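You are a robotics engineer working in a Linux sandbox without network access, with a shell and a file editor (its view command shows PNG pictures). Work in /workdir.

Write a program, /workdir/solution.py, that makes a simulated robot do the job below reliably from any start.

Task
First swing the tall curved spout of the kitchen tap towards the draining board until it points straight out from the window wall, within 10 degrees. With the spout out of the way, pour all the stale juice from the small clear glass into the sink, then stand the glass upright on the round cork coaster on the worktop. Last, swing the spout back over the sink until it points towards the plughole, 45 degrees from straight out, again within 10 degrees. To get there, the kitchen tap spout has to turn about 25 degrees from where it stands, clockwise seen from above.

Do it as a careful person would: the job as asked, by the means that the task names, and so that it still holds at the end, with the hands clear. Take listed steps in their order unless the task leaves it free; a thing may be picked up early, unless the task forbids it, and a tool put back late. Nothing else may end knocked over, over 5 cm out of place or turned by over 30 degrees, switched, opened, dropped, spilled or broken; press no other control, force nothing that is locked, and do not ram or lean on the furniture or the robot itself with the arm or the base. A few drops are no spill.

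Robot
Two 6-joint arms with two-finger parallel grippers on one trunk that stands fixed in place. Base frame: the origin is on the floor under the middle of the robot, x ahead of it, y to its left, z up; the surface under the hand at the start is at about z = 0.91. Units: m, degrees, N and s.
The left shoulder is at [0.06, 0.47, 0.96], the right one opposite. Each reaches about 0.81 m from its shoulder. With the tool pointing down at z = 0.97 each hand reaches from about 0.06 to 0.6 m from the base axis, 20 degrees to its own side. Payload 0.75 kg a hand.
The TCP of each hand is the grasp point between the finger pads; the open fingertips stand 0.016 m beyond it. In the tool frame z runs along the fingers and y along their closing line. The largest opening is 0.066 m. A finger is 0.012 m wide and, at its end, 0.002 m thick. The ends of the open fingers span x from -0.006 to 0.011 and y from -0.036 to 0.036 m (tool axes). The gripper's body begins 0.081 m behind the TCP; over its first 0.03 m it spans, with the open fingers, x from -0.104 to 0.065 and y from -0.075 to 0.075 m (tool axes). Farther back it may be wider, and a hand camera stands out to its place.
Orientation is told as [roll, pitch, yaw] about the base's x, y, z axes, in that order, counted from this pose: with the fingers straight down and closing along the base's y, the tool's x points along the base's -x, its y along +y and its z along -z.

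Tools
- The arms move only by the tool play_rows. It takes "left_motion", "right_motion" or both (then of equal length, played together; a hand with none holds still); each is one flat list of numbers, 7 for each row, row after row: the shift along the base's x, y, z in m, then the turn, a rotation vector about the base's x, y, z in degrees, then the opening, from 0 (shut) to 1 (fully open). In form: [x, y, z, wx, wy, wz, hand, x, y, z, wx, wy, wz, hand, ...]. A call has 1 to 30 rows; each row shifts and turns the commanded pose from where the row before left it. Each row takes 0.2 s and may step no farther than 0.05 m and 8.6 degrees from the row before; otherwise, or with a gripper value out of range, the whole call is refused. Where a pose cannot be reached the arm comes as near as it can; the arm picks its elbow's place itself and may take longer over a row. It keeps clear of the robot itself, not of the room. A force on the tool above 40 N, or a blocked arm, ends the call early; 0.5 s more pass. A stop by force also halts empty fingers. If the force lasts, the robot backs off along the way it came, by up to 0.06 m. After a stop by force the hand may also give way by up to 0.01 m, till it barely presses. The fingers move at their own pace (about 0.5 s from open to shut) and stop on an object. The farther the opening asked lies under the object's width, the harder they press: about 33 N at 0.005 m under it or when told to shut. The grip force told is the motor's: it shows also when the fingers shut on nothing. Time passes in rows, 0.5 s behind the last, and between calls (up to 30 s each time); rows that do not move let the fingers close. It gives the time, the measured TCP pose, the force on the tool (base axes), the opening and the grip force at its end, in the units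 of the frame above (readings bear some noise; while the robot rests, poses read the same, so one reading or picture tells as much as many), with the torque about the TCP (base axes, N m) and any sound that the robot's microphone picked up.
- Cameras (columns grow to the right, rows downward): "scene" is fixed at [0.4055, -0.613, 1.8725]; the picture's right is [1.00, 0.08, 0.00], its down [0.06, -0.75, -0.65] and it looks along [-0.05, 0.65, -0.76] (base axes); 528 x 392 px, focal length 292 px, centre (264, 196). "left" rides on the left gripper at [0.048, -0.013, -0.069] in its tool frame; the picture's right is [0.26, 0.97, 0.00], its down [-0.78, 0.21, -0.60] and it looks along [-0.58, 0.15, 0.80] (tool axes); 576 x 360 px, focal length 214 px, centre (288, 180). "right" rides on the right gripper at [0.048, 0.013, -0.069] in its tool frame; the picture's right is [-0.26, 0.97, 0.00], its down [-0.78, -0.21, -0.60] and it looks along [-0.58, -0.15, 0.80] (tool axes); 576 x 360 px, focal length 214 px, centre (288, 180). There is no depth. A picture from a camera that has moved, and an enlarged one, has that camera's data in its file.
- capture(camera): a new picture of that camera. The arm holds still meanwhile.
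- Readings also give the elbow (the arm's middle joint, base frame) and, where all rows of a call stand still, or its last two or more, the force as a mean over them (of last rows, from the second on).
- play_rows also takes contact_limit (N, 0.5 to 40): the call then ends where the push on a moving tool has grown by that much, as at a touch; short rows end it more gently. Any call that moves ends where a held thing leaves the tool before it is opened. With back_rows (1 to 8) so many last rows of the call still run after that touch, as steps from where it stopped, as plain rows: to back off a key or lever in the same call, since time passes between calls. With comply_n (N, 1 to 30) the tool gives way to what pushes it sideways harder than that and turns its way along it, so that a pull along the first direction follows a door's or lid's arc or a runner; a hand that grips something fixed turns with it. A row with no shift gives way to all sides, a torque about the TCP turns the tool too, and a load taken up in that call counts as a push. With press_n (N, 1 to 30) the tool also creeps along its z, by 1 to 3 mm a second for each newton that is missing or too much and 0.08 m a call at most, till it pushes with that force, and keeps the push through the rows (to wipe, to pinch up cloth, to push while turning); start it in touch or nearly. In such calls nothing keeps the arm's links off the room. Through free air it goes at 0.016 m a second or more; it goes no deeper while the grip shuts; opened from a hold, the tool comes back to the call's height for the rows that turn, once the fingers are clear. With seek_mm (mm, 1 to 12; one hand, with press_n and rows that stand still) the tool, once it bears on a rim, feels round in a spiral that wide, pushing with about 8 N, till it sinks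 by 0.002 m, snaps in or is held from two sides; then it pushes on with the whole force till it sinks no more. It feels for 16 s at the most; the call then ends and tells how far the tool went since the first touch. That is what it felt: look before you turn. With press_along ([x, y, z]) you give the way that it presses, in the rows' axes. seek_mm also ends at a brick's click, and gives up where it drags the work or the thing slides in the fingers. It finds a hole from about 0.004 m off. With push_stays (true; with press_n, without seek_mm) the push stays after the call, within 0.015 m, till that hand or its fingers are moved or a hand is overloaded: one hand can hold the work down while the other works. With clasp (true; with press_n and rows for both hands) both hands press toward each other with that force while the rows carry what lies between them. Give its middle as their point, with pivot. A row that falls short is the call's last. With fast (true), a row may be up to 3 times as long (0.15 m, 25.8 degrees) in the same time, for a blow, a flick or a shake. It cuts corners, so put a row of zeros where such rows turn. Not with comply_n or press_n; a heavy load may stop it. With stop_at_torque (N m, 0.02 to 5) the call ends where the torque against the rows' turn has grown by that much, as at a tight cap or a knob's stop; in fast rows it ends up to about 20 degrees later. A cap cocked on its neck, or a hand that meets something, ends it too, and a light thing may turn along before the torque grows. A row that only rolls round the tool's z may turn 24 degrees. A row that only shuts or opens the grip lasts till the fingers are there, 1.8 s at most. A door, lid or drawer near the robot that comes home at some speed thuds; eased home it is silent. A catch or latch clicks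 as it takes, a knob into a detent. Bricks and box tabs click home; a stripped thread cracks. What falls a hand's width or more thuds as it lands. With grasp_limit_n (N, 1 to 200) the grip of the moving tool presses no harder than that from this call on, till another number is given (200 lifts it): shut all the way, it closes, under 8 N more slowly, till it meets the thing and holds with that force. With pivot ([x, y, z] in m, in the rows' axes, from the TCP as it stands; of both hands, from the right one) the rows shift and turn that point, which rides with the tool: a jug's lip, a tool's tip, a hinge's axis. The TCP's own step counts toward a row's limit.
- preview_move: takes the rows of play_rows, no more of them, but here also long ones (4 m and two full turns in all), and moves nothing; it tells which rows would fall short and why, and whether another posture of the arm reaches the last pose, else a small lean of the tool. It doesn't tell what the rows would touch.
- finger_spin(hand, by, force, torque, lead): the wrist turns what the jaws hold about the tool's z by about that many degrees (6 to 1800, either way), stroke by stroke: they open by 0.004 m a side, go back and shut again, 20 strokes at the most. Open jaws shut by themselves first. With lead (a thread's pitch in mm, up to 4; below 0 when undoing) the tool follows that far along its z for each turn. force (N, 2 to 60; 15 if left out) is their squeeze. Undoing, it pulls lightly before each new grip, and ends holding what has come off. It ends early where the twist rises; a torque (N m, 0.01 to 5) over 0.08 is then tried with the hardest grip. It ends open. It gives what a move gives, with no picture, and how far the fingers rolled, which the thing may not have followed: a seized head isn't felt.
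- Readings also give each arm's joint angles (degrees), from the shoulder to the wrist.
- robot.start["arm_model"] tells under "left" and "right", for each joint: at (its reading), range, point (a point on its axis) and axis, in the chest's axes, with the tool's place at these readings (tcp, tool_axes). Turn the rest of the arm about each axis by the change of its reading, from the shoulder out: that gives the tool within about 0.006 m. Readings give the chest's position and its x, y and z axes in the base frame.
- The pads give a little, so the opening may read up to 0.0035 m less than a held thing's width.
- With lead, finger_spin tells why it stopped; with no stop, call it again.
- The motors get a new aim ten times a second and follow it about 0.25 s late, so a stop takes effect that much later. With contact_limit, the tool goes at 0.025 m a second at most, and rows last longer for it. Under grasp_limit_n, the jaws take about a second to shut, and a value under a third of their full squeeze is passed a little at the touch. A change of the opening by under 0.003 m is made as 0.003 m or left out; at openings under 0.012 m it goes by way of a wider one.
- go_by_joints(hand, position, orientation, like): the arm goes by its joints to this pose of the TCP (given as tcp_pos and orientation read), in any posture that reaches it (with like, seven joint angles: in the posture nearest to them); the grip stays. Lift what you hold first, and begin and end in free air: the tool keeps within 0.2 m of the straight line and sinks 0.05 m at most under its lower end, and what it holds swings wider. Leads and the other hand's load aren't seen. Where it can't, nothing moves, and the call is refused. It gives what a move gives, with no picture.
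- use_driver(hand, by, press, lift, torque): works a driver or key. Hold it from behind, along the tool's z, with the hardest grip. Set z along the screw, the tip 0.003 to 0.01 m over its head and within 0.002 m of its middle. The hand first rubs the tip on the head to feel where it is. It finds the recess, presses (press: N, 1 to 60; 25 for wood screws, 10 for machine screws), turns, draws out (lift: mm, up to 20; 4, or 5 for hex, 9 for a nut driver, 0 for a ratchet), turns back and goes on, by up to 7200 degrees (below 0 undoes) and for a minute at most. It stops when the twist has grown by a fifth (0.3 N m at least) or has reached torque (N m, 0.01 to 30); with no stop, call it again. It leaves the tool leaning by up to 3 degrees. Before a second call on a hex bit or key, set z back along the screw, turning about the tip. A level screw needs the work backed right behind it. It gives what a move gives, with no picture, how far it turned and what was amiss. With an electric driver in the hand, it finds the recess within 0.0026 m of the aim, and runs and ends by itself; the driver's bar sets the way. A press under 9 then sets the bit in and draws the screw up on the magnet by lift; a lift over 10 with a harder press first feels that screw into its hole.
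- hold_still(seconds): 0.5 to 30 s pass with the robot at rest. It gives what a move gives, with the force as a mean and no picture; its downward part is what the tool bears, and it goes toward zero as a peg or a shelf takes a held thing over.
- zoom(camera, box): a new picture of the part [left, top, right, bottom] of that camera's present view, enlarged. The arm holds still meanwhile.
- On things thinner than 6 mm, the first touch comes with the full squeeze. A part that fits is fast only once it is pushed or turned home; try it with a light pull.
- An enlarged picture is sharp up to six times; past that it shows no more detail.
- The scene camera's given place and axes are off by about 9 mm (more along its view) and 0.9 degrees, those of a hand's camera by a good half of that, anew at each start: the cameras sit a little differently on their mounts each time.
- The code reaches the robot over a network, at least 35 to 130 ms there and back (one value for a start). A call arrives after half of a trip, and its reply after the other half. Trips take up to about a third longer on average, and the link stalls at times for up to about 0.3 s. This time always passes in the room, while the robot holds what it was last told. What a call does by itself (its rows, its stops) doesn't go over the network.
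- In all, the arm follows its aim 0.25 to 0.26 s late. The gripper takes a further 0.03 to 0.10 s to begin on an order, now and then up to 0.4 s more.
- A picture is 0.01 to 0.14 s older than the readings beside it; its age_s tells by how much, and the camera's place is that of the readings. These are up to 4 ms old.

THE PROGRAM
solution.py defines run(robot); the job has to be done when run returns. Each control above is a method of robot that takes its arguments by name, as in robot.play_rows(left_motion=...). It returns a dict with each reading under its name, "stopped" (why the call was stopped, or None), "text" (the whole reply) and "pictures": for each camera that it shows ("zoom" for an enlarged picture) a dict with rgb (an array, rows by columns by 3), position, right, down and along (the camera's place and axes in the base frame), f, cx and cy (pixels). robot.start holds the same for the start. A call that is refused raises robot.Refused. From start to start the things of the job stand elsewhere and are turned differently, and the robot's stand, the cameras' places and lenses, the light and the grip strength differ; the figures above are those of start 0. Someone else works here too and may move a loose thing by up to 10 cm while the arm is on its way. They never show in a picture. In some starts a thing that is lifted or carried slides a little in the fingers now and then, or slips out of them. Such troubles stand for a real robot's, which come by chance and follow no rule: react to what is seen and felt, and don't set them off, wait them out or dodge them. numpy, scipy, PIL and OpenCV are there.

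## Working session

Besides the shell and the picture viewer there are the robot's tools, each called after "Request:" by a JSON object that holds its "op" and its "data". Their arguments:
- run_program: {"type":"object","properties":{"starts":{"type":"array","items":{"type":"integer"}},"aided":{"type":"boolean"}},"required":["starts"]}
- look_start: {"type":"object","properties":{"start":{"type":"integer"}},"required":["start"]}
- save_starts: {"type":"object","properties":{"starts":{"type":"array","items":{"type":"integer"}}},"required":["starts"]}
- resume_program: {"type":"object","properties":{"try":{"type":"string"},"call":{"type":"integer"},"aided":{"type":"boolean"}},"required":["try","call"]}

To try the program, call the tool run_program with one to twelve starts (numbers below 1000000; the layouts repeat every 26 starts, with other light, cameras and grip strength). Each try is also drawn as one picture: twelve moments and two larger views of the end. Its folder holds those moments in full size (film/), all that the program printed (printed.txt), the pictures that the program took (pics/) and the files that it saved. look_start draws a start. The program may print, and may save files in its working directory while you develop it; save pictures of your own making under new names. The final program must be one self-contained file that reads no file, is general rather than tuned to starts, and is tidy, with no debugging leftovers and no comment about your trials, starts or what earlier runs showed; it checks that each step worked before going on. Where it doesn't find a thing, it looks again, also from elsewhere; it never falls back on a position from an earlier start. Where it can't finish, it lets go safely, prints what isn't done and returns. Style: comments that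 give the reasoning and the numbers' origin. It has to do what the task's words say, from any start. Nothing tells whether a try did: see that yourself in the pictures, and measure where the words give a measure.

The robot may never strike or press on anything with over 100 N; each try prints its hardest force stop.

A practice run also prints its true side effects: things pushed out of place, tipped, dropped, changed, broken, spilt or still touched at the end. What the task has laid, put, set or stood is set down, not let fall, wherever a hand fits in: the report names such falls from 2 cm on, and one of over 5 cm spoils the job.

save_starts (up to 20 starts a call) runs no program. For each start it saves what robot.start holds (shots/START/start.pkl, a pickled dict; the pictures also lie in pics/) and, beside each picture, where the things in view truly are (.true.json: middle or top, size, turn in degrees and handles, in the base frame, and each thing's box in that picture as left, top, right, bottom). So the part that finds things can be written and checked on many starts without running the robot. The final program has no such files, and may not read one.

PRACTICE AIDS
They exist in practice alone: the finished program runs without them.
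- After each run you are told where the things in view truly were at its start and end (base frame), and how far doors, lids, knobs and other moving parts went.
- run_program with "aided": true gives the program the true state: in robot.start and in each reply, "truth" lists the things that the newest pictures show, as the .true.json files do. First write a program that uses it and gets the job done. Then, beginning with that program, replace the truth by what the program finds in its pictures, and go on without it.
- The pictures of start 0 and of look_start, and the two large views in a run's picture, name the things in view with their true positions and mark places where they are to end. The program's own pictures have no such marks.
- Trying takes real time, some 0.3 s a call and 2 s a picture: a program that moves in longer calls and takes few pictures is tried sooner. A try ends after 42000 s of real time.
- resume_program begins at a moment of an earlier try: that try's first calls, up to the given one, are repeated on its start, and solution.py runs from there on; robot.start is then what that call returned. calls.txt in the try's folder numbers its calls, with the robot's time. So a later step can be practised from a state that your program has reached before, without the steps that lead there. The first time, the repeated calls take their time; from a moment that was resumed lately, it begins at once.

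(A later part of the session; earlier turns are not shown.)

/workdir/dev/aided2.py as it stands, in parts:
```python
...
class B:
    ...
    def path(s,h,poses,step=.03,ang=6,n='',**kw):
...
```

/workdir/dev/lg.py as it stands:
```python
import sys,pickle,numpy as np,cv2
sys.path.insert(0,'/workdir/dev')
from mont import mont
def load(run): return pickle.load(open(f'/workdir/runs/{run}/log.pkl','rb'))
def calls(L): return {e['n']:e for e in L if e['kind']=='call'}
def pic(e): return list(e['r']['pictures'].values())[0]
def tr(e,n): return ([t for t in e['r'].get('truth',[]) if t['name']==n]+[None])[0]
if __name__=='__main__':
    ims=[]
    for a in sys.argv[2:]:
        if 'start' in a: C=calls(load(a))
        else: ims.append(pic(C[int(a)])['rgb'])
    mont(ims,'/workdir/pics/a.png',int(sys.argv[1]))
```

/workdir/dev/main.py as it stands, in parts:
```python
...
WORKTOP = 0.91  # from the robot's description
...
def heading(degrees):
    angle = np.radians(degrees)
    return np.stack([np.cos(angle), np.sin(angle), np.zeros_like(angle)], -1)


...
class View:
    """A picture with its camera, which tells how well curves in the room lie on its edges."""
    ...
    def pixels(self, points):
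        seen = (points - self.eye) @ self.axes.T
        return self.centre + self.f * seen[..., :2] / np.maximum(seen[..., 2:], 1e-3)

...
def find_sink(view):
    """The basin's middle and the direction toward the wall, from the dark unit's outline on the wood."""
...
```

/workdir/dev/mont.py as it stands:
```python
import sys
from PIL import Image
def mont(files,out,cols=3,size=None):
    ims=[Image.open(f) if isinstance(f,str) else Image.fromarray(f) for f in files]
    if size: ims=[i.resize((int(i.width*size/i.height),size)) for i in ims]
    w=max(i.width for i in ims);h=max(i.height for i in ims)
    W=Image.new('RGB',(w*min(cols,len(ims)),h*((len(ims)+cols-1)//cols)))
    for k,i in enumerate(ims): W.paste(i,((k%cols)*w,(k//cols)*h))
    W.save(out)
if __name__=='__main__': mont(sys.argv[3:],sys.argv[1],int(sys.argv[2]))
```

```bash
cd /workdir && awk '$1>=22 && $1<=82 || /^ /' runs/009_start9/log.txt | awk 'BEGIN{p=0} /^22 /{p=1} /^83 /{p=0} p' | cut -c1-200
```

```text
22 capture right take_glass/survey_glass/look G[0.312, -0.188, 0.948] tilt0 z0.91 C[0.411, -0.315]
     fit survey_glass/find/fits [0.3188, -0.1665, 0.8842, 0.9565, 2.7, 0.01] 0.43 (0.00) 0.9s
23 t31.1 take_glass/survey_glass r n2 d[27, 35, -11] at[240, -258, 1038] F[-5, -9, -6] o66.1 g0 q[-32, 128, 0, 58]  
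24 capture right take_glass/survey_glass/look G[0.312, -0.188, 0.948] tilt0 z0.91 C[0.411, -0.315]
     fit survey_glass/find/fits [0.3208, -0.1695, 0.8802, 0.2717, 3.5, 0.013] 0.42 (0.00) 0.8s
25 t33.3 take_glass/close_in r n4 d[19, 17, -43] at[260, -238, 1001] F[0, -1, 7] o66.1 g0 q[-31, 139, -1, 34]  
26 t34.1 take_glass/close_in r n1 d[-1, -4, -6] at[259, -241, 994] F[0, 1, 8] o66.1 g0 q[-31, 140, 1, 33]  
27 capture right take_glass/close_in/look G[0.312, -0.188, 0.948] tilt0 z0.91 C[0.411, -0.315]
     fit close_in/find/fits [0.313, -0.1862, 0.9076, -0.614, 3.0, 0.037] 0.50 (0.00) 0.4s
28 t35.6 take_glass/close_in r n2 d[3, -5, -29] at[261, -246, 964] F[1, 3, 8] o66.1 g0 q[-31, 149, -2, 18]  
29 capture right take_glass/close_in/look G[0.312, -0.188, 0.948] tilt0 z0.91 C[0.411, -0.315]
     fit close_in/find/fits [0.3156, -0.188, 0.9101, 1.1547, 0.0557, 0.0275] 0.50 (0.00) 0.4s
30 t37.2 take_glass/close_in r n3 d[25, 24, -9] at[282, -226, 950] F[-8, -9, 1] o66.1 g0 q[-22, 146, 1, 12]  
31 t38.4 take_glass/close_in r n1 d[4, 4, 5] at[288, -221, 956] F[-6, -9, -3] o66.1 g0 q[-22, 145, -1, 12]  
32 capture right take_glass/close_in/look G[0.312, -0.188, 0.948] tilt0 z0.91 C[0.411, -0.315]
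     fit close_in/find/fits [0.3155, -0.1899, 0.9097, 0.2938, 1.3819, 0.0302] 0.48 (0.00) 0.4s
33 t39.7 take_glass/close_in r n2 d[14, 15, -6] at[300, -208, 949] F[-7, -9, 1] o66.1 g0 q[-17, 142, -2, 10]  
34 t40.6 take_glass/close_in r n1 d[2, 2, 1] at[301, -204, 950] F[-9, -9, 0] o66.1 g0 q[-16, 142, 2, 10]  
35 capture right take_glass/close_in/look G[0.312, -0.188, 0.948] tilt0 z0.91 C[0.411, -0.315]
     fit close_in/find/fits [0.3158, -0.1906, 0.9098, -0.16, 1.205, 0.038] 0.51 (0.00) 0.4s
36 t42.2 take_glass/close_in r n3 d[15, 14, 0] at[316, -192, 950] F[-9, -10, 1] o66.1 g0 q[-12, 138, 1, 9]  
37 t43.5 take_glass/lift/grip r n3 d[0, 0, 0] at[318, -191, 950] F[-10, -10, 0] o51.1 g33 q[-12, 138, 2, 10]  
38 t45.1 take_glass/lift r n5 d[0, 0, 37] at[320, -191, 973] F[2, 2, -14] o51.1 g33 q[-14, 134, 0, 18]  
39 t46.1 take_glass/lift r n2 d[-2, 0, 14] at[318, -192, 987] F[3, 2, -12] o51.1 g33 q[-16, 134, 0, 18]  
40 t49.7 pour r n15 d[139, 202, 0] at[457, 10, 994] F[-14, -16, -6] o50.9 g32 q[26, 78, 0, 29]  
41 t56.2 pour/tip r n30 d[6, 25, 46] at[467, 44, 1014] F[16, 16, -4] o50.9 g32 q[31, 75, 58, 28]  
42 t60.6 pour/tip r n19 d[14, -23, 55] at[481, 20, 1089] F[8, 8, 2] o50.8 g32 q[29, 86, 131, 45]  
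43 t63.5 pour r n12 d[0, 0, 0] at[481, 20, 1088] F[7, 6, 1] o50.4 g31 q[29, 86, 131, 46]  
44 t68.9 pour/tip r n24 d[-24, -9, -101] at[457, 8, 976] F[16, 17, 1] o49.7 g28 q[29, 73, 0, 37]  
45 capture right pour/juice_is_left/look G[0.454, 0.011, 0.984] tilt8 z0.942 C[0.411, -0.315]
46 t73.7 stand_on_coaster/sight_coaster r n21 d[-199, -317, 11] at[256, -307, 1012] F[9, 11, 2] o49.7 g28 q[-49, 149, -1, 32]  
47 t74.7 stand_on_coaster/sight_coaster r n2 d[2, -2, -25] at[256, -311, 992] F[-4, -2, 8] o49.7 g28 q[-48, 152, 1, 29]  
48 capture right stand_on_coaster/sight_coaster/look G[0.255, -0.311, 1.001] tilt13 z0.956 C[0.411, -0.315]
     fit sight_coaster/find/fits [0.4142, -0.3145, 0.9112, 1.9, -0.9781, 0.04] 0.50 (0.49) 1.0s
49 t77.6 stand_on_coaster/sight_coaster r n6 d[95, 22, -5] at[348, -292, 979] F[-10, -8, -3] o49.7 g28 q[-24, 140, -1, 20]  
50 t78.3 stand_on_coaster/sight_coaster r n1 d[3, 4, 8] at[351, -289, 985] F[-7, -6, -5] o49.7 g28 q[-24, 140, 0, 20]  
51 capture right stand_on_coaster/sight_coaster/look G[0.349, -0.286, 0.994] tilt12 z0.949 C[0.411, -0.315]
     fit sight_coaster/find/fits [0.4174, -0.3187, 0.9068, -5.5, -3.8, 0.04] 0.47 (0.00) 0.4s
     fit held_foot [-0.0014, 0.0115, -13.5] 0.46 (0.00) 0.2s
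52 t80.8 stand_on_coaster/set_down r n6 d[65, -31, 2] at[416, -316, 990] F[-12, -5, -5] o49.7 g28 q[-11, 122, 0, 37]  
53 t82.3 stand_on_coaster/set_down r n5 d[0, -4, -42] at[420, -319, 953] F[2, 0, 7] o49.7 g28 q[-7, 126, 0, 30]  
54 t83.1 stand_on_coaster/set_down r n1 d[-4, -1, -6] at[417, -320, 947] F[2, 2, 6] o49.7 g28 q[-7, 127, 0, 29]  
55 t84.0 stand_on_coaster/set_down/lower r n2 d[-1, 0, -4] at[416, -320, 945] F[-5, -3, 4] o49.7 g28 q[-7, 127, 0, 28]  
56 t85.0 stand_on_coaster/set_down/lower r n2 d[0, 1, -4] at[417, -319, 945] F[-1, -2, 12] o49.7 g28 q[-7, 127, 0, 28]  
57 t86.0 stand_on_coaster/set_down/lower r n2 d[0, 0, -4] at[419, -319, 945] F[-2, 0, 17] o49.7 g28 q[-7, 128, 0, 27]  
58 t86.9 stand_on_coaster/set_down/lower r n2 d[0, 0, -4] at[420, -318, 944] F[-3, -4, 21] o49.7 g28 q[-7, 128, 0, 26]  
59 t87.8 stand_on_coaster/set_down/lower r n2 d[0, 0, -4] at[421, -317, 944] F[-5, -5, 26] o49.7 g28 q[-7, 128, 0, 25]  
60 t88.8 stand_on_coaster/set_down/lower r n2 d[0, 0, -4] at[422, -317, 944] F[-6, -6, 29] o49.7 g28 q[-7, 128, 0, 24]  
61 t90.6 stand_on_coaster/set_down/grip r n3 d[0, 0, 0] at[422, -317, 945] F[2, 0, 0] o65.5 g0 q[-7, 128, 0, 24]  
62 t92.2 stand_on_coaster/set_down/withdraw r n5 d[-46, -19, 20] at[370, -337, 940] F[10, 4, -2] o65.5 g0 q[-19, 146, 1, 8]  
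63 t93.4 stand_on_coaster/set_down/withdraw r n3 d[6, 0, 25] at[372, -339, 954] F[2, 2, -13] o65.7 g1 q[-21, 144, -2, 14]  
64 t94.8 stand_on_coaster/set_down/withdraw r n4 d[0, 0, 96] at[374, -338, 1054] F[-6, -2, -8] o65.5 g0 q[-23, 120, 0, 52]  
65 t96.7 glass_is_on_coaster/park r n7 d[-74, -132, 105] at[303, -467, 1165] F[-10, 1, -12] o65.5 g0 q[-19, 89, 0, 110]  
66 zoom scene glass_is_on_coaster/enlarged G[0.381, -0.325, 0.954] tilt0 z0.916 C[0.412, -0.314]
     fit find/fits [0.3933, -0.3275, 0.916, 0.0, 0.0, 0.04] 0.39 (0.00) 0.1s
     fit find/fits [0.3598, -0.3409, 0.916, 0.0, 0.0, 0.04] 0.44 (0.18) 0.1s
67 t97.7 glass_is_on_coaster/park r n1 d[-2, -3, -7] at[302, -470, 1161] F[5, 1, 9] o65.5 g0 q[-19, 90, 0, 109]  
68 t99.7 take_glass/survey_glass r n7 d[10, 107, -111] at[311, -367, 1047] F[12, 4, 7] o65.5 g0 q[-33, 126, 0, 62]  
69 capture right take_glass/survey_glass/look G[0.381, -0.325, 0.954] tilt0 z0.916 C[0.412, -0.314]
     fit survey_glass/find/fits [0.3872, -0.3125, 0.9076, 4.1, -1.8, 0.04] 0.51 (0.00) 1.1s
70 t102.1 take_glass/close_in r n4 d[-10, 14, -44] at[302, -352, 1003] F[12, 4, 4] o65.5 g0 q[-40, 143, 0, 39]  
71 capture right take_glass/close_in/look G[0.381, -0.325, 0.954] tilt0 z0.916 C[0.412, -0.314]
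     fit close_in/find/fits [0.3895, -0.3186, 0.9108, 4.5, -5.1, 0.04] 0.59 (0.46) 0.3s
72 t103.7 take_glass/close_in r n3 d[11, -2, -34] at[310, -354, 974] F[-3, 0, 10] o65.5 g0 q[-39, 153, -2, 20]  
73 t104.4 take_glass/close_in r n1 d[3, -1, -5] at[312, -355, 966] F[-5, -1, 7] o65.5 g0 q[-38, 153, 1, 20]  
74 capture right take_glass/close_in/look G[0.381, -0.325, 0.954] tilt0 z0.916 C[0.412, -0.314]
     fit close_in/find/fits [0.3845, -0.3254, 0.9158, 2.5, -3.1, 0.04] 0.64 (0.45) 0.3s
75 t106.0 take_glass/close_in r n3 d[29, 10, -6] at[338, -347, 956] F[-10, -6, 0] o65.5 g0 q[-29, 150, 0, 16]  
76 t106.9 take_glass/close_in r n1 d[3, 2, 5] at[341, -346, 960] F[-10, -5, -2] o65.5 g0 q[-29, 149, -1, 15]  
77 capture right take_glass/close_in/look G[0.381, -0.325, 0.954] tilt0 z0.916 C[0.412, -0.314]
     fit close_in/find/fits [0.3899, -0.3251, 0.9137, 2.8, -5.5, 0.04] 0.60 (0.00) 0.3s
78 t108.2 take_glass/close_in r n2 d[25, 10, -6] at[365, -336, 955] F[-10, -5, -1] o65.5 g0 q[-22, 146, 0, 12]  
79 capture right take_glass/close_in/look G[0.381, -0.325, 0.954] tilt0 z0.916 C[0.412, -0.314]
     fit close_in/find/fits [0.3841, -0.327, 0.9157, 2.7, -0.805, 0.04] 0.59 (0.00) 0.1s
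80 t109.5 take_glass/close_in r n3 d[19, 7, 1] at[384, -328, 956] F[-12, -4, 1] o65.5 g0 q[-18, 142, 1, 11]  
81 t110.8 take_glass/lift/grip r n3 d[0, 0, 0] at[386, -328, 956] F[-10, -3, 1] o50.9 g33 q[-18, 142, 2, 11]  
82 t112.2 take_glass/lift r n4 d[0, 0, 31] at[387, -328, 975] F[3, -1, -12] o50.9 g33 q[-20, 138, -2, 18]  
     fit survey_glass/find/fits [0.4229, -0.3162, 0.9332, 1.7, 0.8845, 0.04] 0.31 (0.28) 1.0s
     fit survey_glass/find/fits [0.556, -0.3857, 0.9471, 1.8, 12.8, 0.04] 0.33 (0.33) 1.1s
     fit survey_glass/find/fits [0.5975, -0.4489, 0.9514, 4.4, -0.0216, 0.04] 0.26 (0.26) 1.0s
     fit locate/fits [0.3738, -0.1549, 0.91, 0.0, 0.0, 0.04] 0.32 (0.32) 0.2s
     fit locate/fits [0.3673, -0.1721, 0.8958, 1.475, 3.1, 0.04] 0.25 (0.24) 0.3s
     fit locate/fits [0.5957, -0.2255, 0.8926, -3.5, 2.1, 0.04] 0.26 (0.25) 0.4s
     fit locate/fits [0.5397, -0.1436, 0.9158, -3.7, -0.325, 0.04] 0.25 (0.23) 0.4s
     fit locate/fits [0.3391, -0.7564, 0.9195, 0.075, 7.6, 0.04] 0.26 (0.00) 0.2s
     fit locate/fits [0.3705, -0.0293, 0.9018, -1.8, 1.425, 0.04] 0.18 (0.16) 0.3s
     fit locate/fits [0.6878, -0.2975, 0.91, 0.0, 0.0, 0.04] 0.25 (0.23) 0.2s
     fit locate/fits [0.6787, -0.3031, 0.9264, -4.3, 4.1, 0.04] 0.25 (0.25) 0.3s
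     fit locate/fits [0.6489, -0.1346, 0.9122, -4.4, 2.0, 0.04] 0.20 (0.18) 0.3s
     fit locate/fits [0.6802, -0.3845, 0.9086, 3.4, 9.8, 0.04] 0.18 (0.15) 0.3s
     fit locate/fits [0.711, -0.5414, 0.9148, 8.3, -9.8, 0.04] 0.22 (0.15) 0.3s
     fit locate/fits [0.6622, -0.5252, 0.9257, -3.5, 1.135, 0.04] 0.19 (0.19) 0.3s
     fit locate/fits [0.3744, -0.1493, 0.91, 0.0, 0.0, 0.04] 0.32 (0.32) 0.2s
     fit locate/fits [0.3676, -0.1682, 0.8984, 1.2, 3.5, 0.04] 0.26 (0.25) 0.2s
     fit locate/fits [0.5958, -0.2252, 0.8896, -3.0, 1.6, 0.04] 0.25 (0.00) 0.3s
     fit locate/fits [0.5418, -0.1399, 0.9209, 1.48, -2.3, 0.04] 0.25 (0.25) 0.3s
     fit locate/fits [0.3661, -0.0541, 0.8862, -0.975, 2.6, 0.04] 0.19 (0.18) 0.3s
     fit locate/fits [0.3729, 0.0964, 0.9096, 0.0, -1.6, 0.04] 0.17 (0.16) 0.2s
     fit locate/fits [0.5256, -0.2777, 0.91, 0.0, 0.0, 0.04] 0.27 (0.27) 0.2s
     fit locate/fits [0.51, -0.2762, 0.9293, 6.9, -1.215, 0.04] 0.26 (0.00) 0.3s
     fit locate/fits [0.6962, -0.0038, 0.9197, -0.63, 15.9, 0.04] 0.24 (0.22) 0.3s
     fit locate/fits [0.4497, 0.0763, 0.9223, 3.5, -2.8, 0.04] 0.23 (0.23) 0.3s
     fit locate/fits [0.4559, 0.0856, 0.9166, 0.935, -2.3, 0.04] 0.23 (0.22) 0.3s
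     fit locate/fits [0.5948, -0.2552, 0.9189, 8.6, -3.1, 0.04] 0.22 (0.20) 0.3s
     fit locate/fits [0.374, -0.1547, 0.91, 0.0, 0.0, 0.04] 0.33 (0.32) 0.2s
     fit locate/fits [0.3674, -0.1716, 0.8961, 0.99, 2.7, 0.04] 0.25 (0.25) 0.2s
     fit locate/fits [0.5419, -0.135, 0.9226, -3.6, -2.8, 0.04] 0.26 (0.25) 0.3s
     fit locate/fits [0.5946, -0.2106, 0.9067, -2.8, 2.4, 0.04] 0.26 (0.00) 0.3s
     fit locate/fits [0.5955, -0.2251, 0.8852, 0.115, 2.0, 0.04] 0.26 (0.24) 0.3s
     fit locate/fits [0.6385, -0.1327, 0.926, 0.015, -3.1, 0.04] 0.22 (0.21) 0.2s
     fit locate/fits [0.3674, -0.0505, 0.8875, 2.3, 1.19, 0.04] 0.18 (0.17) 0.3s
     fit locate/fits [0.7204, -0.5822, 0.91, 0.0, 0.0, 0.04] 0.28 (0.27) 0.2s
     fit locate/fits [0.7031, -0.5736, 0.9148, 0.685, -1.7, 0.04] 0.25 (0.25) 0.2s
     fit locate/fits [0.6853, -0.2391, 0.9008, -1.6, 2.5, 0.04] 0.28 (0.25) 0.2s
     fit locate/fits [0.5518, -0.5686, 0.8961, 6.0, -4.6, 0.04] 0.24 (0.23) 0.3s
     fit locate/fits [0.5262, -0.5091, 0.9263, 0.16, 1.8, 0.04] 0.24 (0.23) 0.3s
     fit locate/fits [0.6624, -0.6114, 0.9157, 5.6, -8.3, 0.04] 0.20 (0.18) 0.3s
     fit locate/fits [0.3747, -0.1491, 0.91, 0.0, 0.0, 0.04] 0.33 (0.32) 0.2s
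     fit locate/fits [0.3671, -0.1685, 0.8968, -0.6, 3.5, 0.04] 0.25 (0.25) 0.2s
     fit locate/fits [0.5956, -0.2215, 0.893, -1.9, 2.0, 0.04] 0.25 (0.00) 0.3s
     fit locate/fits [0.5413, -0.1711, 0.8957, -3.9, -0.78, 0.04] 0.24 (0.24) 0.3s
     fit locate/fits [0.641, -0.1535, 0.9097, -2.1, -2.3, 0.04] 0.21 (0.18) 0.3s
     fit locate/fits [0.3667, -0.0574, 0.8851, -2.3, 1.375, 0.04] 0.19 (0.16) 0.3s
     fit locate/fits [0.741, -0.7271, 0.91, 0.0, 0.0, 0.04] 0.31 (0.27) 0.2s
     fit locate/fits [0.7489, -0.732, 0.9086, -2.4, -4.7, 0.04] 0.26 (0.22) 0.3s
     fit locate/fits [0.6119, -0.6304, 0.925, -2.4, -3.4, 0.04] 0.27 (0.25) 0.3s
     fit locate/fits [0.7077, -0.5973, 0.8952, -9.2, -5.2, 0.04] 0.21 (0.20) 0.4s
     fit locate/fits [0.7359, -0.6491, 0.9149, -1.06, -3.1, 0.04] 0.26 (0.26) 0.2s
```

```bash
cd /workdir && grep -E '^(8[2-9]|9[0-1]) ' runs/009_start9/log.txt | cut -c1-330; cat runs/009_start9/printed.txt; python - <<'E'
import sys; sys.path.insert(0,'dev')
import lg
C=lg.calls(lg.load('009_start9'))
for n in (83,84): print(C[n]['r']['text'][:900])
E
```

```text
82 t112.2 take_glass/lift r n4 d[0, 0, 31] at[387, -328, 975] F[3, -1, -12] o50.9 g33 q[-20, 138, -2, 18]  
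83 t113.2 take_glass/lift r n2 d[-2, 0, 12] at[386, -326, 988] F[3, 1, -13] o50.9 g33 q[-22, 138, -1, 19]  
84 t115.4 stand_on_coaster/sight_coaster r n6 d[-101, 31, -1] at[289, -296, 1000] F[1, 1, -1] o0.0 g25 q[-39, 147, 2, 25] stopped in row 6 (right hand): the held thing left the tool; the commanded pose is now the measured one 
85 t117.0 grip r n3 d[0, 0, 0] at[289, -295, 1000] F[-3, 0, 1] o65.9 g0 q[-39, 147, 3, 25]  
86 t118.5 withdraw r n5 d[-40, -30, 20] at[252, -325, 1020] F[12, 6, 4] o65.9 g0 q[-52, 148, 0, 39]  
87 t119.7 withdraw r n3 d[0, 0, 30] at[248, -326, 1050] F[-8, -4, -10] o65.9 g0 q[-44, 133, 0, 60]  
88 t120.7 take_glass/survey_glass r n2 d[-37, -28, 0] at[217, -352, 1053] F[7, 7, 6] o65.9 g0 q[-49, 133, 0, 71]  
89 capture right take_glass/survey_glass/look G[0.264, -0.324, 0.937] tilt90 z0.898 C[0.412, -0.314]
90 t123.1 take_glass/survey_glass r n4 d[100, -9, 17] at[309, -363, 1066] F[-9, -2, -6] o65.9 g0 q[-33, 123, 0, 65]  
91 capture right take_glass/survey_glass/look G[0.264, -0.324, 0.937] tilt90 z0.898 C[0.412, -0.314]
The glass slipped; looking for it.
Stopped: the empty glass is not to be seen standing on the worktop. Not done: stand the glass on the coaster; swing the spout back.
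t: 113.2
left_tcp_pos: [0.2935, 0.4737, 1.1636]
left_orientation: [-0.3, 0.1, 0.7]
left_force: [-1.1, 0.9, -0.5]
left_wrist_torque: [0.01, 0.0, -0.02]
left_opening: 0.0659
left_grasp_force: 0.2
left_joint angles: [-1.2, -20.3, 0.0, 90.6, 0.3, 109.9, -0.5]
left_elbow: [0.0121, 0.469, 1.262]
right_tcp_pos: [0.3863, -0.3265, 0.9879]
right_orientation: [-0.1, -44.9, 23.7]
right_force: [2.9, 0.7, -12.6]
right_wrist_torque: [0.17, -0.33, -0.01]
right_opening: 0.0509
right_grasp_force: 32.8
right_joint angles: [23.8, -21.5, 0.0, 137.5, -0.6, 19.1, 0.6]
right_elbow: [0.01, -0.4917, 1.2611]
right joints allow a turn about the tool's z of: [170.0, -170.0]
chest position: [0.0001, 0.0001, 0.9601]
chest axes: [[1.0, 0.0, 0.0], [0.0, 1.0, 0.0], [0.0, 0.0, 1.0]]
t: 115.4
left_tcp_pos: [0.2935, 0.4737, 1.1636]
left_orientation: [-0.3, 0.1, 0.7]
left_force: [-0.8, -0.6, 0.4]
left_wrist_torque: [-0.01, 0.02, 0.02]
left_opening: 0.0659
left_grasp_force: 0.0
left_joint angles: [-1.2, -20.3, 0.0, 90.6, 0.3, 109.9, -0.5]
left_elbow: [0.0121, 0.469, 1.262]
right_tcp_pos: [0.289, -0.2956, 0.9996]
right_orientation: [0.0, -46.8, 38.0]
right_force: [0.9, 1.1, -0.9]
right_wrist_torque: [-0.11, -0.01, 0.02]
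right_opening: 0.0
right_grasp_force: 25.3
right_joint angles: [36.5, -38.9, 0.0, 147.2, 2.5, 25.0, -3.3]
right_elbow: [-0.0541, -0.555, 1.2308]
right joints allow a turn about the tool's z of: [180.0, -170.0]
chest position: [0.0001, 0.0001, 0.9601]
chest axes: [[1.0, 0.0, 0.0], [0.0, 1.0, 0.0], [0.0, 0.0, 1.0]]
stopped in row 6 (right hand): the held thing left the tool; the commanded pose is now the measured one
```

View /workdir/runs/009_start9/film.png

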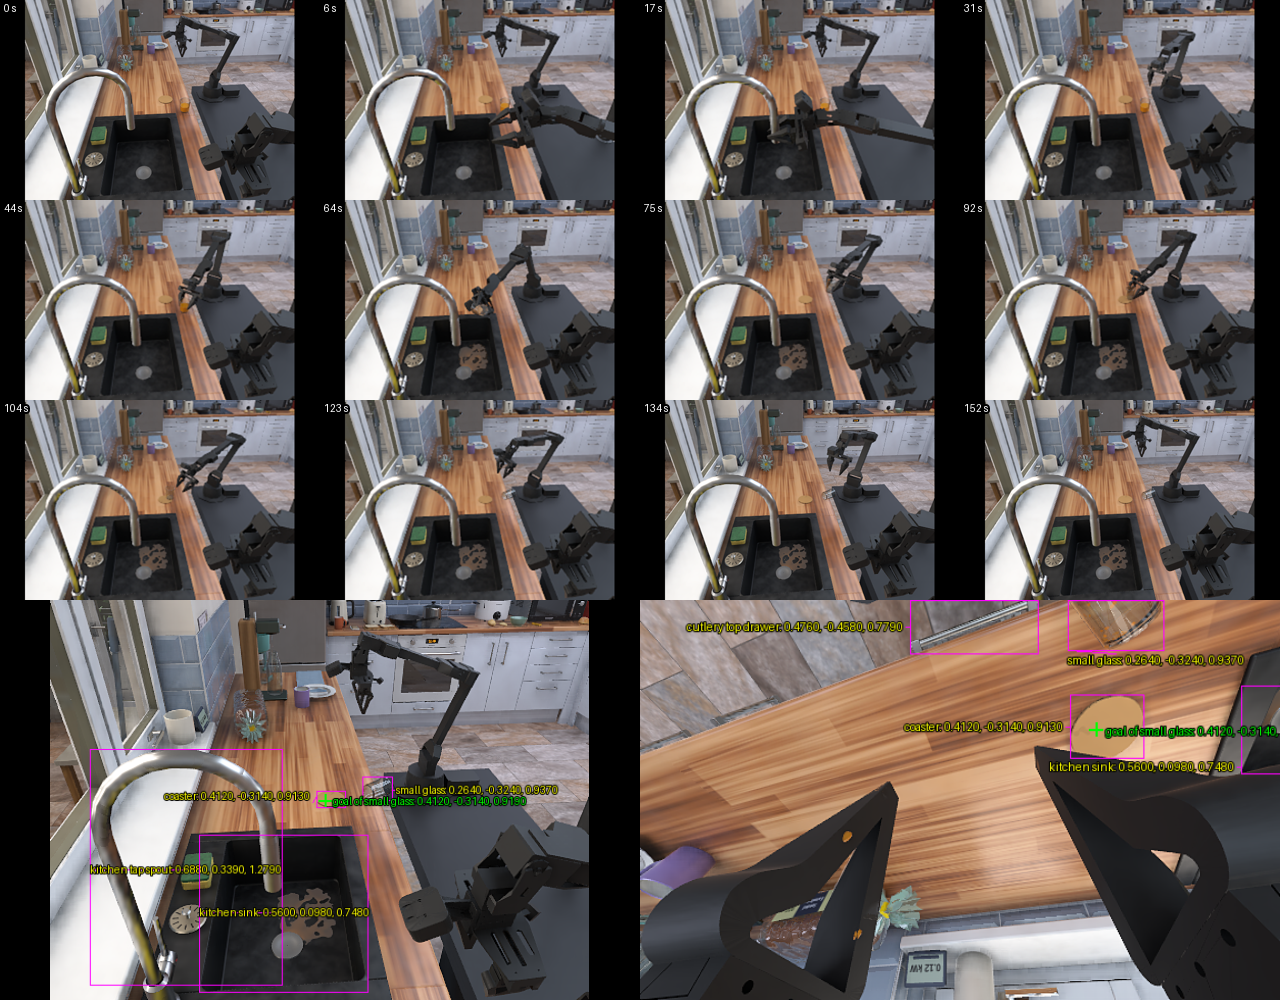

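```bash
cd /workdir && python - <<'E'
import json,glob,collections,numpy as np
D=collections.defaultdict(list)
for s in range(26):
    f=glob.glob(f'shots/{s}/**/*scene*.true.json',recursive=True)
    T=json.load(open(f[0]))
    T=T if isinstance(T,list) else T.get('things',T)
    for t in T: D[t['name']].append(t)
for k,v in D.items():
    c=np.array([t.get('centre',t.get('top',[0,0,0])) for t in v],float)
    print(k,len(v),c.min(0).round(2),c.max(0).round(2),v[0].get('size'))
E
for r in 009_start2 009_start5 009_start15 009_start21 009_start25; do echo $r; grep -E 'set_down' runs/$r/log.txt | cut -c1-150 | sed 's/stand_on_coaster\///' | head -16; done
```

```text
kitchen tap spout 26 [0.7  0.31 1.28] [0.7  0.31 1.28] None
small glass 26 [ 0.28 -0.26  0.95] [ 0.41 -0.01  0.95] [0.06, 0.06, 0.075]
kitchen sink 26 [0.56 0.1  0.75] [0.56 0.1  0.75] [0.4, 0.27]
coaster 26 [ 0.34 -0.44  0.91] [ 0.5  -0.21  0.91] [0.09, 0.09, 0.006]
cutlery top drawer 26 [ 0.48 -0.46  0.78] [ 0.48 -0.46  0.78] None
dish cloth 26 [0.67 0.49 0.93] [0.67 0.49 0.93] None
009_start2
50 t78.9 set_down r n6 d[67, -22, 3] at[368, -330, 989] F[-11, -4, -4] o53.6 g28 q[-26, 140, 0, 20]  
51 t80.1 set_down r n3 d[1, -2, -23] at[373, -330, 974] F[-1, 3, 8] o53.6 g28 q[-23, 142, 1, 14]  
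52 t80.9 set_down r n1 d[-4, -1, -8] at[370, -332, 967] F[0, 1, 5] o53.6 g28 q[-23, 143, -1, 14]  
53 t81.9 set_down/lower r n2 d[-1, 1, -4] at[368, -332, 962] F[1, 0, 7] o53.6 g28 q[-22, 144, -2, 14]  
54 t82.9 set_down/lower r n2 d[1, 1, -4] at[370, -331, 960] F[0, 0, 10] o53.6 g28 q[-22, 144, -2, 12]  
55 t83.8 set_down/lower r n2 d[-1, 0, -4] at[370, -331, 960] F[-1, -1, 14] o53.6 g28 q[-22, 144, -2, 11]  
56 t84.8 set_down/lower r n2 d[0, 0, -4] at[371, -330, 960] F[-3, -4, 18] o53.6 g28 q[-22, 145, -3, 10]  
57 t85.8 set_down/lower r n2 d[0, 0, -4] at[372, -330, 960] F[-5, -4, 22] o53.6 g28 q[-22, 145, -3, 9]  
58 t86.8 set_down/lower r n2 d[0, 0, -4] at[373, -330, 960] F[-8, -4, 27] o53.4 g28 q[-21, 146, -3, 8]  
59 t87.8 set_down/lower r n2 d[0, 0, -4] at[375, -329, 959] F[-9, -4, 30] o53.4 g28 q[-21, 146, -4, 7]  
60 t89.6 set_down/grip r n3 d[0, 0, 0] at[374, -328, 960] F[-1, 0, -2] o66.0 g0 q[-21, 146, -1, 7]  
61 t91.2 set_down/withdraw r n5 d[-46, -21, 20] at[324, -351, 954] F[12, 8, -2] o66.0 g0 q[-33, 152, 1, 15]  
62 t92.4 set_down/withdraw r n3 d[5, 2, 26] at[325, -351, 973] F[3, 1, -11] o66.0 g0 q[-35, 149, -1, 22]  
63 t93.8 set_down/withdraw r n4 d[0, 0, 77] at[325, -350, 1056] F[-7, -5, -8] o66.0 g0 q[-33, 126, 0, 55]  
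009_start5
52 t87.0 set_down r n8 d[77, 91, 3] at[456, -354, 987] F[-12, -5, -6] o51.5 g32 q[-9, 123, 0, 27]  
53 t88.4 set_down r n4 d[-2, 2, -36] at[459, -349, 959] F[3, -2, 7] o51.5 g33 q[-5, 125, 0, 21]  
54 t89.2 set_down r n1 d[-4, -3, -8] at[459, -348, 957] F[13, 4, 14] o51.5 g33 q[-5, 126, 0, 19]  
55 t90.0 set_down r n1 d[-5, -3, -6] at[458, -349, 957] F[17, 8, 13] o51.4 g33 q[-6, 126, 1, 19]  
56 t90.8 set_down r n1 d[-4, -3, -6] at[456, -350, 957] F[13, 5, 15] o51.5 g32 q[-6, 127, 0, 20]  
57 t91.9 set_down/lower r n2 d[-2, -1, -4] at[456, -351, 956] F[20, 7, 23] o51.4 g32 q[-6, 127, 0, 20]  
58 t92.9 set_down/lower r n2 d[0, 0, -4] at[456, -352, 956] F[12, 7, 26] o51.4 g32 q[-6, 127, 0, 19]  
59 t93.9 set_down/lower r n2 d[0, 0, -4] at[456, -352, 956] F[12, 6, 30] o51.4 g32 q[-6, 128, 0, 18]  
60 t95.0 set_down/lower r n2 d[0, 0, -4] at[456, -352, 955] F[6, 4, 32] o51.4 g32 q[-6, 128, 0, 17]  
61 t96.0 set_down/lower r n2 d[0, 0, -4] at[457, -351, 954] F[3, 4, 36] o51.2 g32 q[-6, 128, 0, 16]  
62 t97.4 set_down/grip r n3 d[0, 0, 0] at[449, -356, 930] F[4, 2, 16] o66.0 g0 q[-4, 130, 0, 17]  
63 t99.0 set_down/withdraw r n5 d[-48, -14, 20] at[396, -373, 933] F[13, 4, 0] o66.0 g0 q[-15, 143, 0, 11]  
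64 t100.5 set_down/withdraw r n4 d[0, 0, 117] at[395, -372, 1046] F[-5, 0, -8] o66.0 g0 q[-20, 118, 0, 52]  
91 t128.4 set_down r n4 d[37, -34, 2] at[359, -385, 984] F[-12, -4, -6] o51.7 g33 q[-31, 145, -1, 21]  
92 t129.4 set_down r n2 d[7, 2, -14] at[369, -383, 974] F[-6, 0, 2] o51.7 g33 q[-28, 145, 0, 17]  
93 t130.3 set_down r n1 d[-3, 0, -5] at[369, -383, 973] F[0, -2, 8] o51.7 g33 q[-28, 146, 0, 17]  
009_start15
51 t82.0 set_down r n4 d[40, -26, -1] at[423, -366, 988] F[-12, -3, -6] o50.4 g24 q[-14, 126, 0, 33]  
52 t83.2 set_down r n3 d[-1, -1, -22] at[427, -366, 973] F[1, 0, 7] o50.4 g24 q[-12, 128, 0, 29]  
53 t84.0 set_down r n1 d[-4, -1, -7] at[423, -368, 966] F[2, 0, 6] o50.4 g24 q[-12, 128, -1, 29]  
54 t85.0 set_down/lower r n2 d[-1, 1, -4] at[423, -367, 962] F[1, -1, 8] o50.4 g24 q[-12, 129, -1, 28]  
55 t86.1 set_down/lower r n2 d[0, 0, -4] at[422, -367, 958] F[2, 0, 8] o50.4 g24 q[-11, 130, -1, 27]  
56 t87.1 set_down/lower r n2 d[1, 0, -4] at[422, -367, 954] F[3, -1, 7] o50.4 g24 q[-11, 130, -2, 27]  
57 t88.1 set_down/lower r n2 d[0, 0, -4] at[424, -366, 953] F[2, -1, 11] o50.4 g24 q[-10, 130, -2, 26]  
58 t89.2 set_down/lower r n2 d[-1, -1, -4] at[424, -366, 952] F[1, -1, 14] o50.4 g24 q[-10, 130, -2, 25]  
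59 t90.2 set_down/lower r n2 d[0, 0, -4] at[426, -366, 952] F[-1, -1, 19] o50.4 g24 q[-10, 131, -2, 24]  
60 t91.6 set_down/grip r n3 d[0, 0, 0] at[423, -366, 943] F[2, 1, 6] o66.0 g0 q[-9, 131, -2, 24]  
61 t93.3 set_down/withdraw r n5 d[-48, -14, 20] at[375, -379, 955] F[13, 5, 2] o66.0 g0 q[-23, 145, 2, 15]  
62 t94.7 set_down/withdraw r n4 d[0, 0, 95] at[372, -382, 1049] F[-9, -3, -8] o66.0 g0 q[-26, 123, -1, 52]  
009_start21
50 t80.3 set_down r n6 d[61, -20, 6] at[477, -231, 986] F[-13, -7, -4] o51.1 g32 q[2, 114, 0, 19]  
51 t81.3 set_down r n2 d[0, -1, -13] at[481, -230, 979] F[2, 2, 7] o51.1 g32 q[3, 114, -1, 17]  
52 t82.2 set_down r n1 d[-4, -1, -7] at[477, -231, 972] F[2, 2, 5] o51.1 g32 q[3, 115, 0, 17]  
53 t83.2 set_down/lower r n2 d[0, 0, -4] at[477, -232, 968] F[0, 2, 7] o51.1 g33 q[3, 116, 1, 16]  
54 t84.2 set_down/lower r n2 d[0, 0, -4] at[477, -232, 964] F[2, 2, 6] o51.1 g32 q[4, 116, 1, 16]  
55 t85.3 set_down/lower r n2 d[0, 1, -4] at[477, -232, 960] F[1, 2, 7] o51.1 g33 q[4, 116, 1, 14]  
56 t86.3 set_down/lower r n2 d[0, 0, -4] at[478, -232, 960] F[3, 1, 9] o51.1 g33 q[4, 117, 1, 14]  
57 t87.3 set_down/lower r n2 d[0, 0, -4] at[478, -232, 960] F[2, 2, 13] o51.1 g33 q[4, 117, 1, 13]  
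58 t89.7 set_down/grip r n3 d[0, 0, 0] at[478, -232, 960] F[-2, 0, -1] o66.0 g0 q[4, 117, 1, 13]  
59 t91.3 set_down/withdraw r n5 d[-43, -25, 20] at[435, -256, 960] F[13, 8, -5] o66.0 g0 q[-4, 125, 0, 15]  
60 t92.5 set_down/withdraw r n2 d[0, 0, 20] at[431, -258, 975] F[0, 1, -10] o66.0 g0 q[-6, 125, -1, 17]  
61 t94.1 set_down/withdraw r n4 d[0, 0, 75] at[431, -258, 1064] F[-12, -8, -8] o66.0 g0 q[-7, 103, 0, 52]  
009_start25
55 t77.6 set_down r n6 d[56, -29, 2] at[353, -396, 990] F[-10, -2, -8] o50.8 g25 q[-30, 139, 1, 35]  
56 t78.8 set_down r n3 d[2, 0, -21] at[359, -396, 974] F[0, 2, 6] o50.8 g25 q[-27, 140, 0, 31]  
57 t79.5 set_down r n1 d[-4, 0, -6] at[356, -397, 969] F[1, -1, 7] o50.8 g25 q[-27, 141, 0, 31]  
58 t80.5 set_down/lower r n2 d[-1, 1, -4] at[354, -396, 965] F[2, -3, 7] o50.8 g25 q[-27, 142, -1, 31]  
59 t81.4 set_down/lower r n2 d[1, 0, -4] at[355, -396, 961] F[1, -1, 8] o50.8 g25 q[-26, 142, -1, 30]  
60 t82.4 set_down/lower r n2 d[0, 0, -4] at[355, -395, 957] F[0, 1, 7] o50.8 g25 q[-26, 142, -1, 29]  
61 t83.3 set_down/lower r n2 d[0, -1, -4] at[356, -396, 955] F[1, 3, 11] o50.8 g25 q[-26, 143, -1, 28]  
62 t84.3 set_down/lower r n2 d[-1, -1, -4] at[357, -395, 954] F[3, 1, 12] o50.8 g25 q[-26, 143, -1, 26]  
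63 t85.2 set_down/lower r n2 d[0, 0, -4] at[358, -395, 953] F[-3, 2, 18] o50.8 g25 q[-25, 144, 0, 26]  
64 t87.4 set_down/grip r n3 d[0, 0, 0] at[358, -395, 953] F[4, 0, 4] o65.8 g0 q[-25, 144, -1, 26]  
65 t89.0 set_down/withdraw r n5 d[-48, -12, 20] at[309, -408, 962] F[11, 3, 1] o65.8 g0 q[-42, 155, 0, 24]  
66 t90.3 set_down/withdraw r n4 d[0, 0, 88] at[305, -410, 1047] F[-7, 0, -9] o65.8 g0 q[-40, 132, 0, 58]  
```

```bash
cd /workdir && cat > dev/t40.py <<'E'
import sys,pickle,json,glob; sys.path.insert(0,'dev')
from main import *
from mont import mont
ims=[]
for s in (0,1,2,3):
    st=pickle.load(open(f'shots/{s}/start.pkl','rb'))
    p=st['pictures']['scene']; v=View(p); im=cv2.resize(np.ascontiguousarray(p['rgb']),None,fx=2,fy=2,interpolation=cv2.INTER_CUBIC)
    b,w=find_sink(v); 
    for d,c in ((-0.26,(255,0,0)),(-0.29,(0,255,0)),(-0.32,(0,0,255))):
        for y in np.arange(-0.6,0.3,0.03):
            P=b+d*heading(w)+y*heading(w+90); P[2]=WORKTOP
            cv2.circle(im,tuple(int(round(2*x)) for x in v.pixels(P)),1,c,-1)
    print(b.round(3),w)
    ims.append(im[100:700,200:800])
mont(ims,'pics/a.png',2)
E
python dev/t40.py; python - <<'E'
import json,glob,numpy as np
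for s in range(26):
    f=glob.glob(f'/workdir/shots/{s}/**/*scene*.true.json',recursive=True)
    T=json.load(open(f[0])); T=T if isinstance(T,list) else T.get('things',T)
    t={x['name']:x for x in T}
    print(s,np.round(t['small glass']['centre'][:2],2),np.round(t['coaster']['centre'][:2],2),end=' | ')
E
```

```text
[0.589 0.096 0.917] -1.125
[0.544 0.106 0.917] 0.75
[0.566 0.098 0.917] 0.18
[0.568 0.105 0.917] 0.0
0 [ 0.36 -0.22] [ 0.5  -0.35] | 1 [ 0.32 -0.18] [ 0.37 -0.43] | 2 [ 0.31 -0.07] [ 0.36 -0.33] | 3 [ 0.31 -0.2 ] [ 0.38 -0.36] | 4 [ 0.31 -0.08] [ 0.36 -0.43] | 5 [ 0.3  -0.15] [ 0.41 -0.38] | 6 [ 0.29 -0.2 ] [ 0.43 -0.35] | 7 [ 0.38 -0.26] [ 0.41 -0.36] | 8 [ 0.32 -0.03] [ 0.34 -0.44] | 9 [ 0.31 -0.19] [ 0.41 -0.32] | 10 [ 0.33 -0.06] [ 0.34 -0.4 ] | 11 [ 0.41 -0.2 ] [ 0.42 -0.4 ] | 12 [ 0.3  -0.09] [ 0.47 -0.24] | 13 [ 0.31 -0.23] [ 0.45 -0.22] | 14 [ 0.32 -0.21] [ 0.4  -0.32] | 15 [ 0.28 -0.12] [ 0.42 -0.37] | 16 [ 0.29 -0.01] [ 0.48 -0.21] | 17 [ 0.29 -0.1 ] [ 0.43 -0.28] | 18 [ 0.34 -0.24] [ 0.5  -0.27] | 19 [ 0.38 -0.19] [ 0.39 -0.37] | 20 [ 0.31 -0.24] [ 0.43 -0.31] | 21 [ 0.3  -0.15] [ 0.48 -0.24] | 22 [ 0.32 -0.08] [ 0.5  -0.36] | 23 [ 0.32 -0.22] [ 0.41 -0.24] | 24 [ 0.3 -0.2] [ 0.37 -0.4 ] | 25 [ 0.32 -0.22] [ 0.36 -0.4 ] | 
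```

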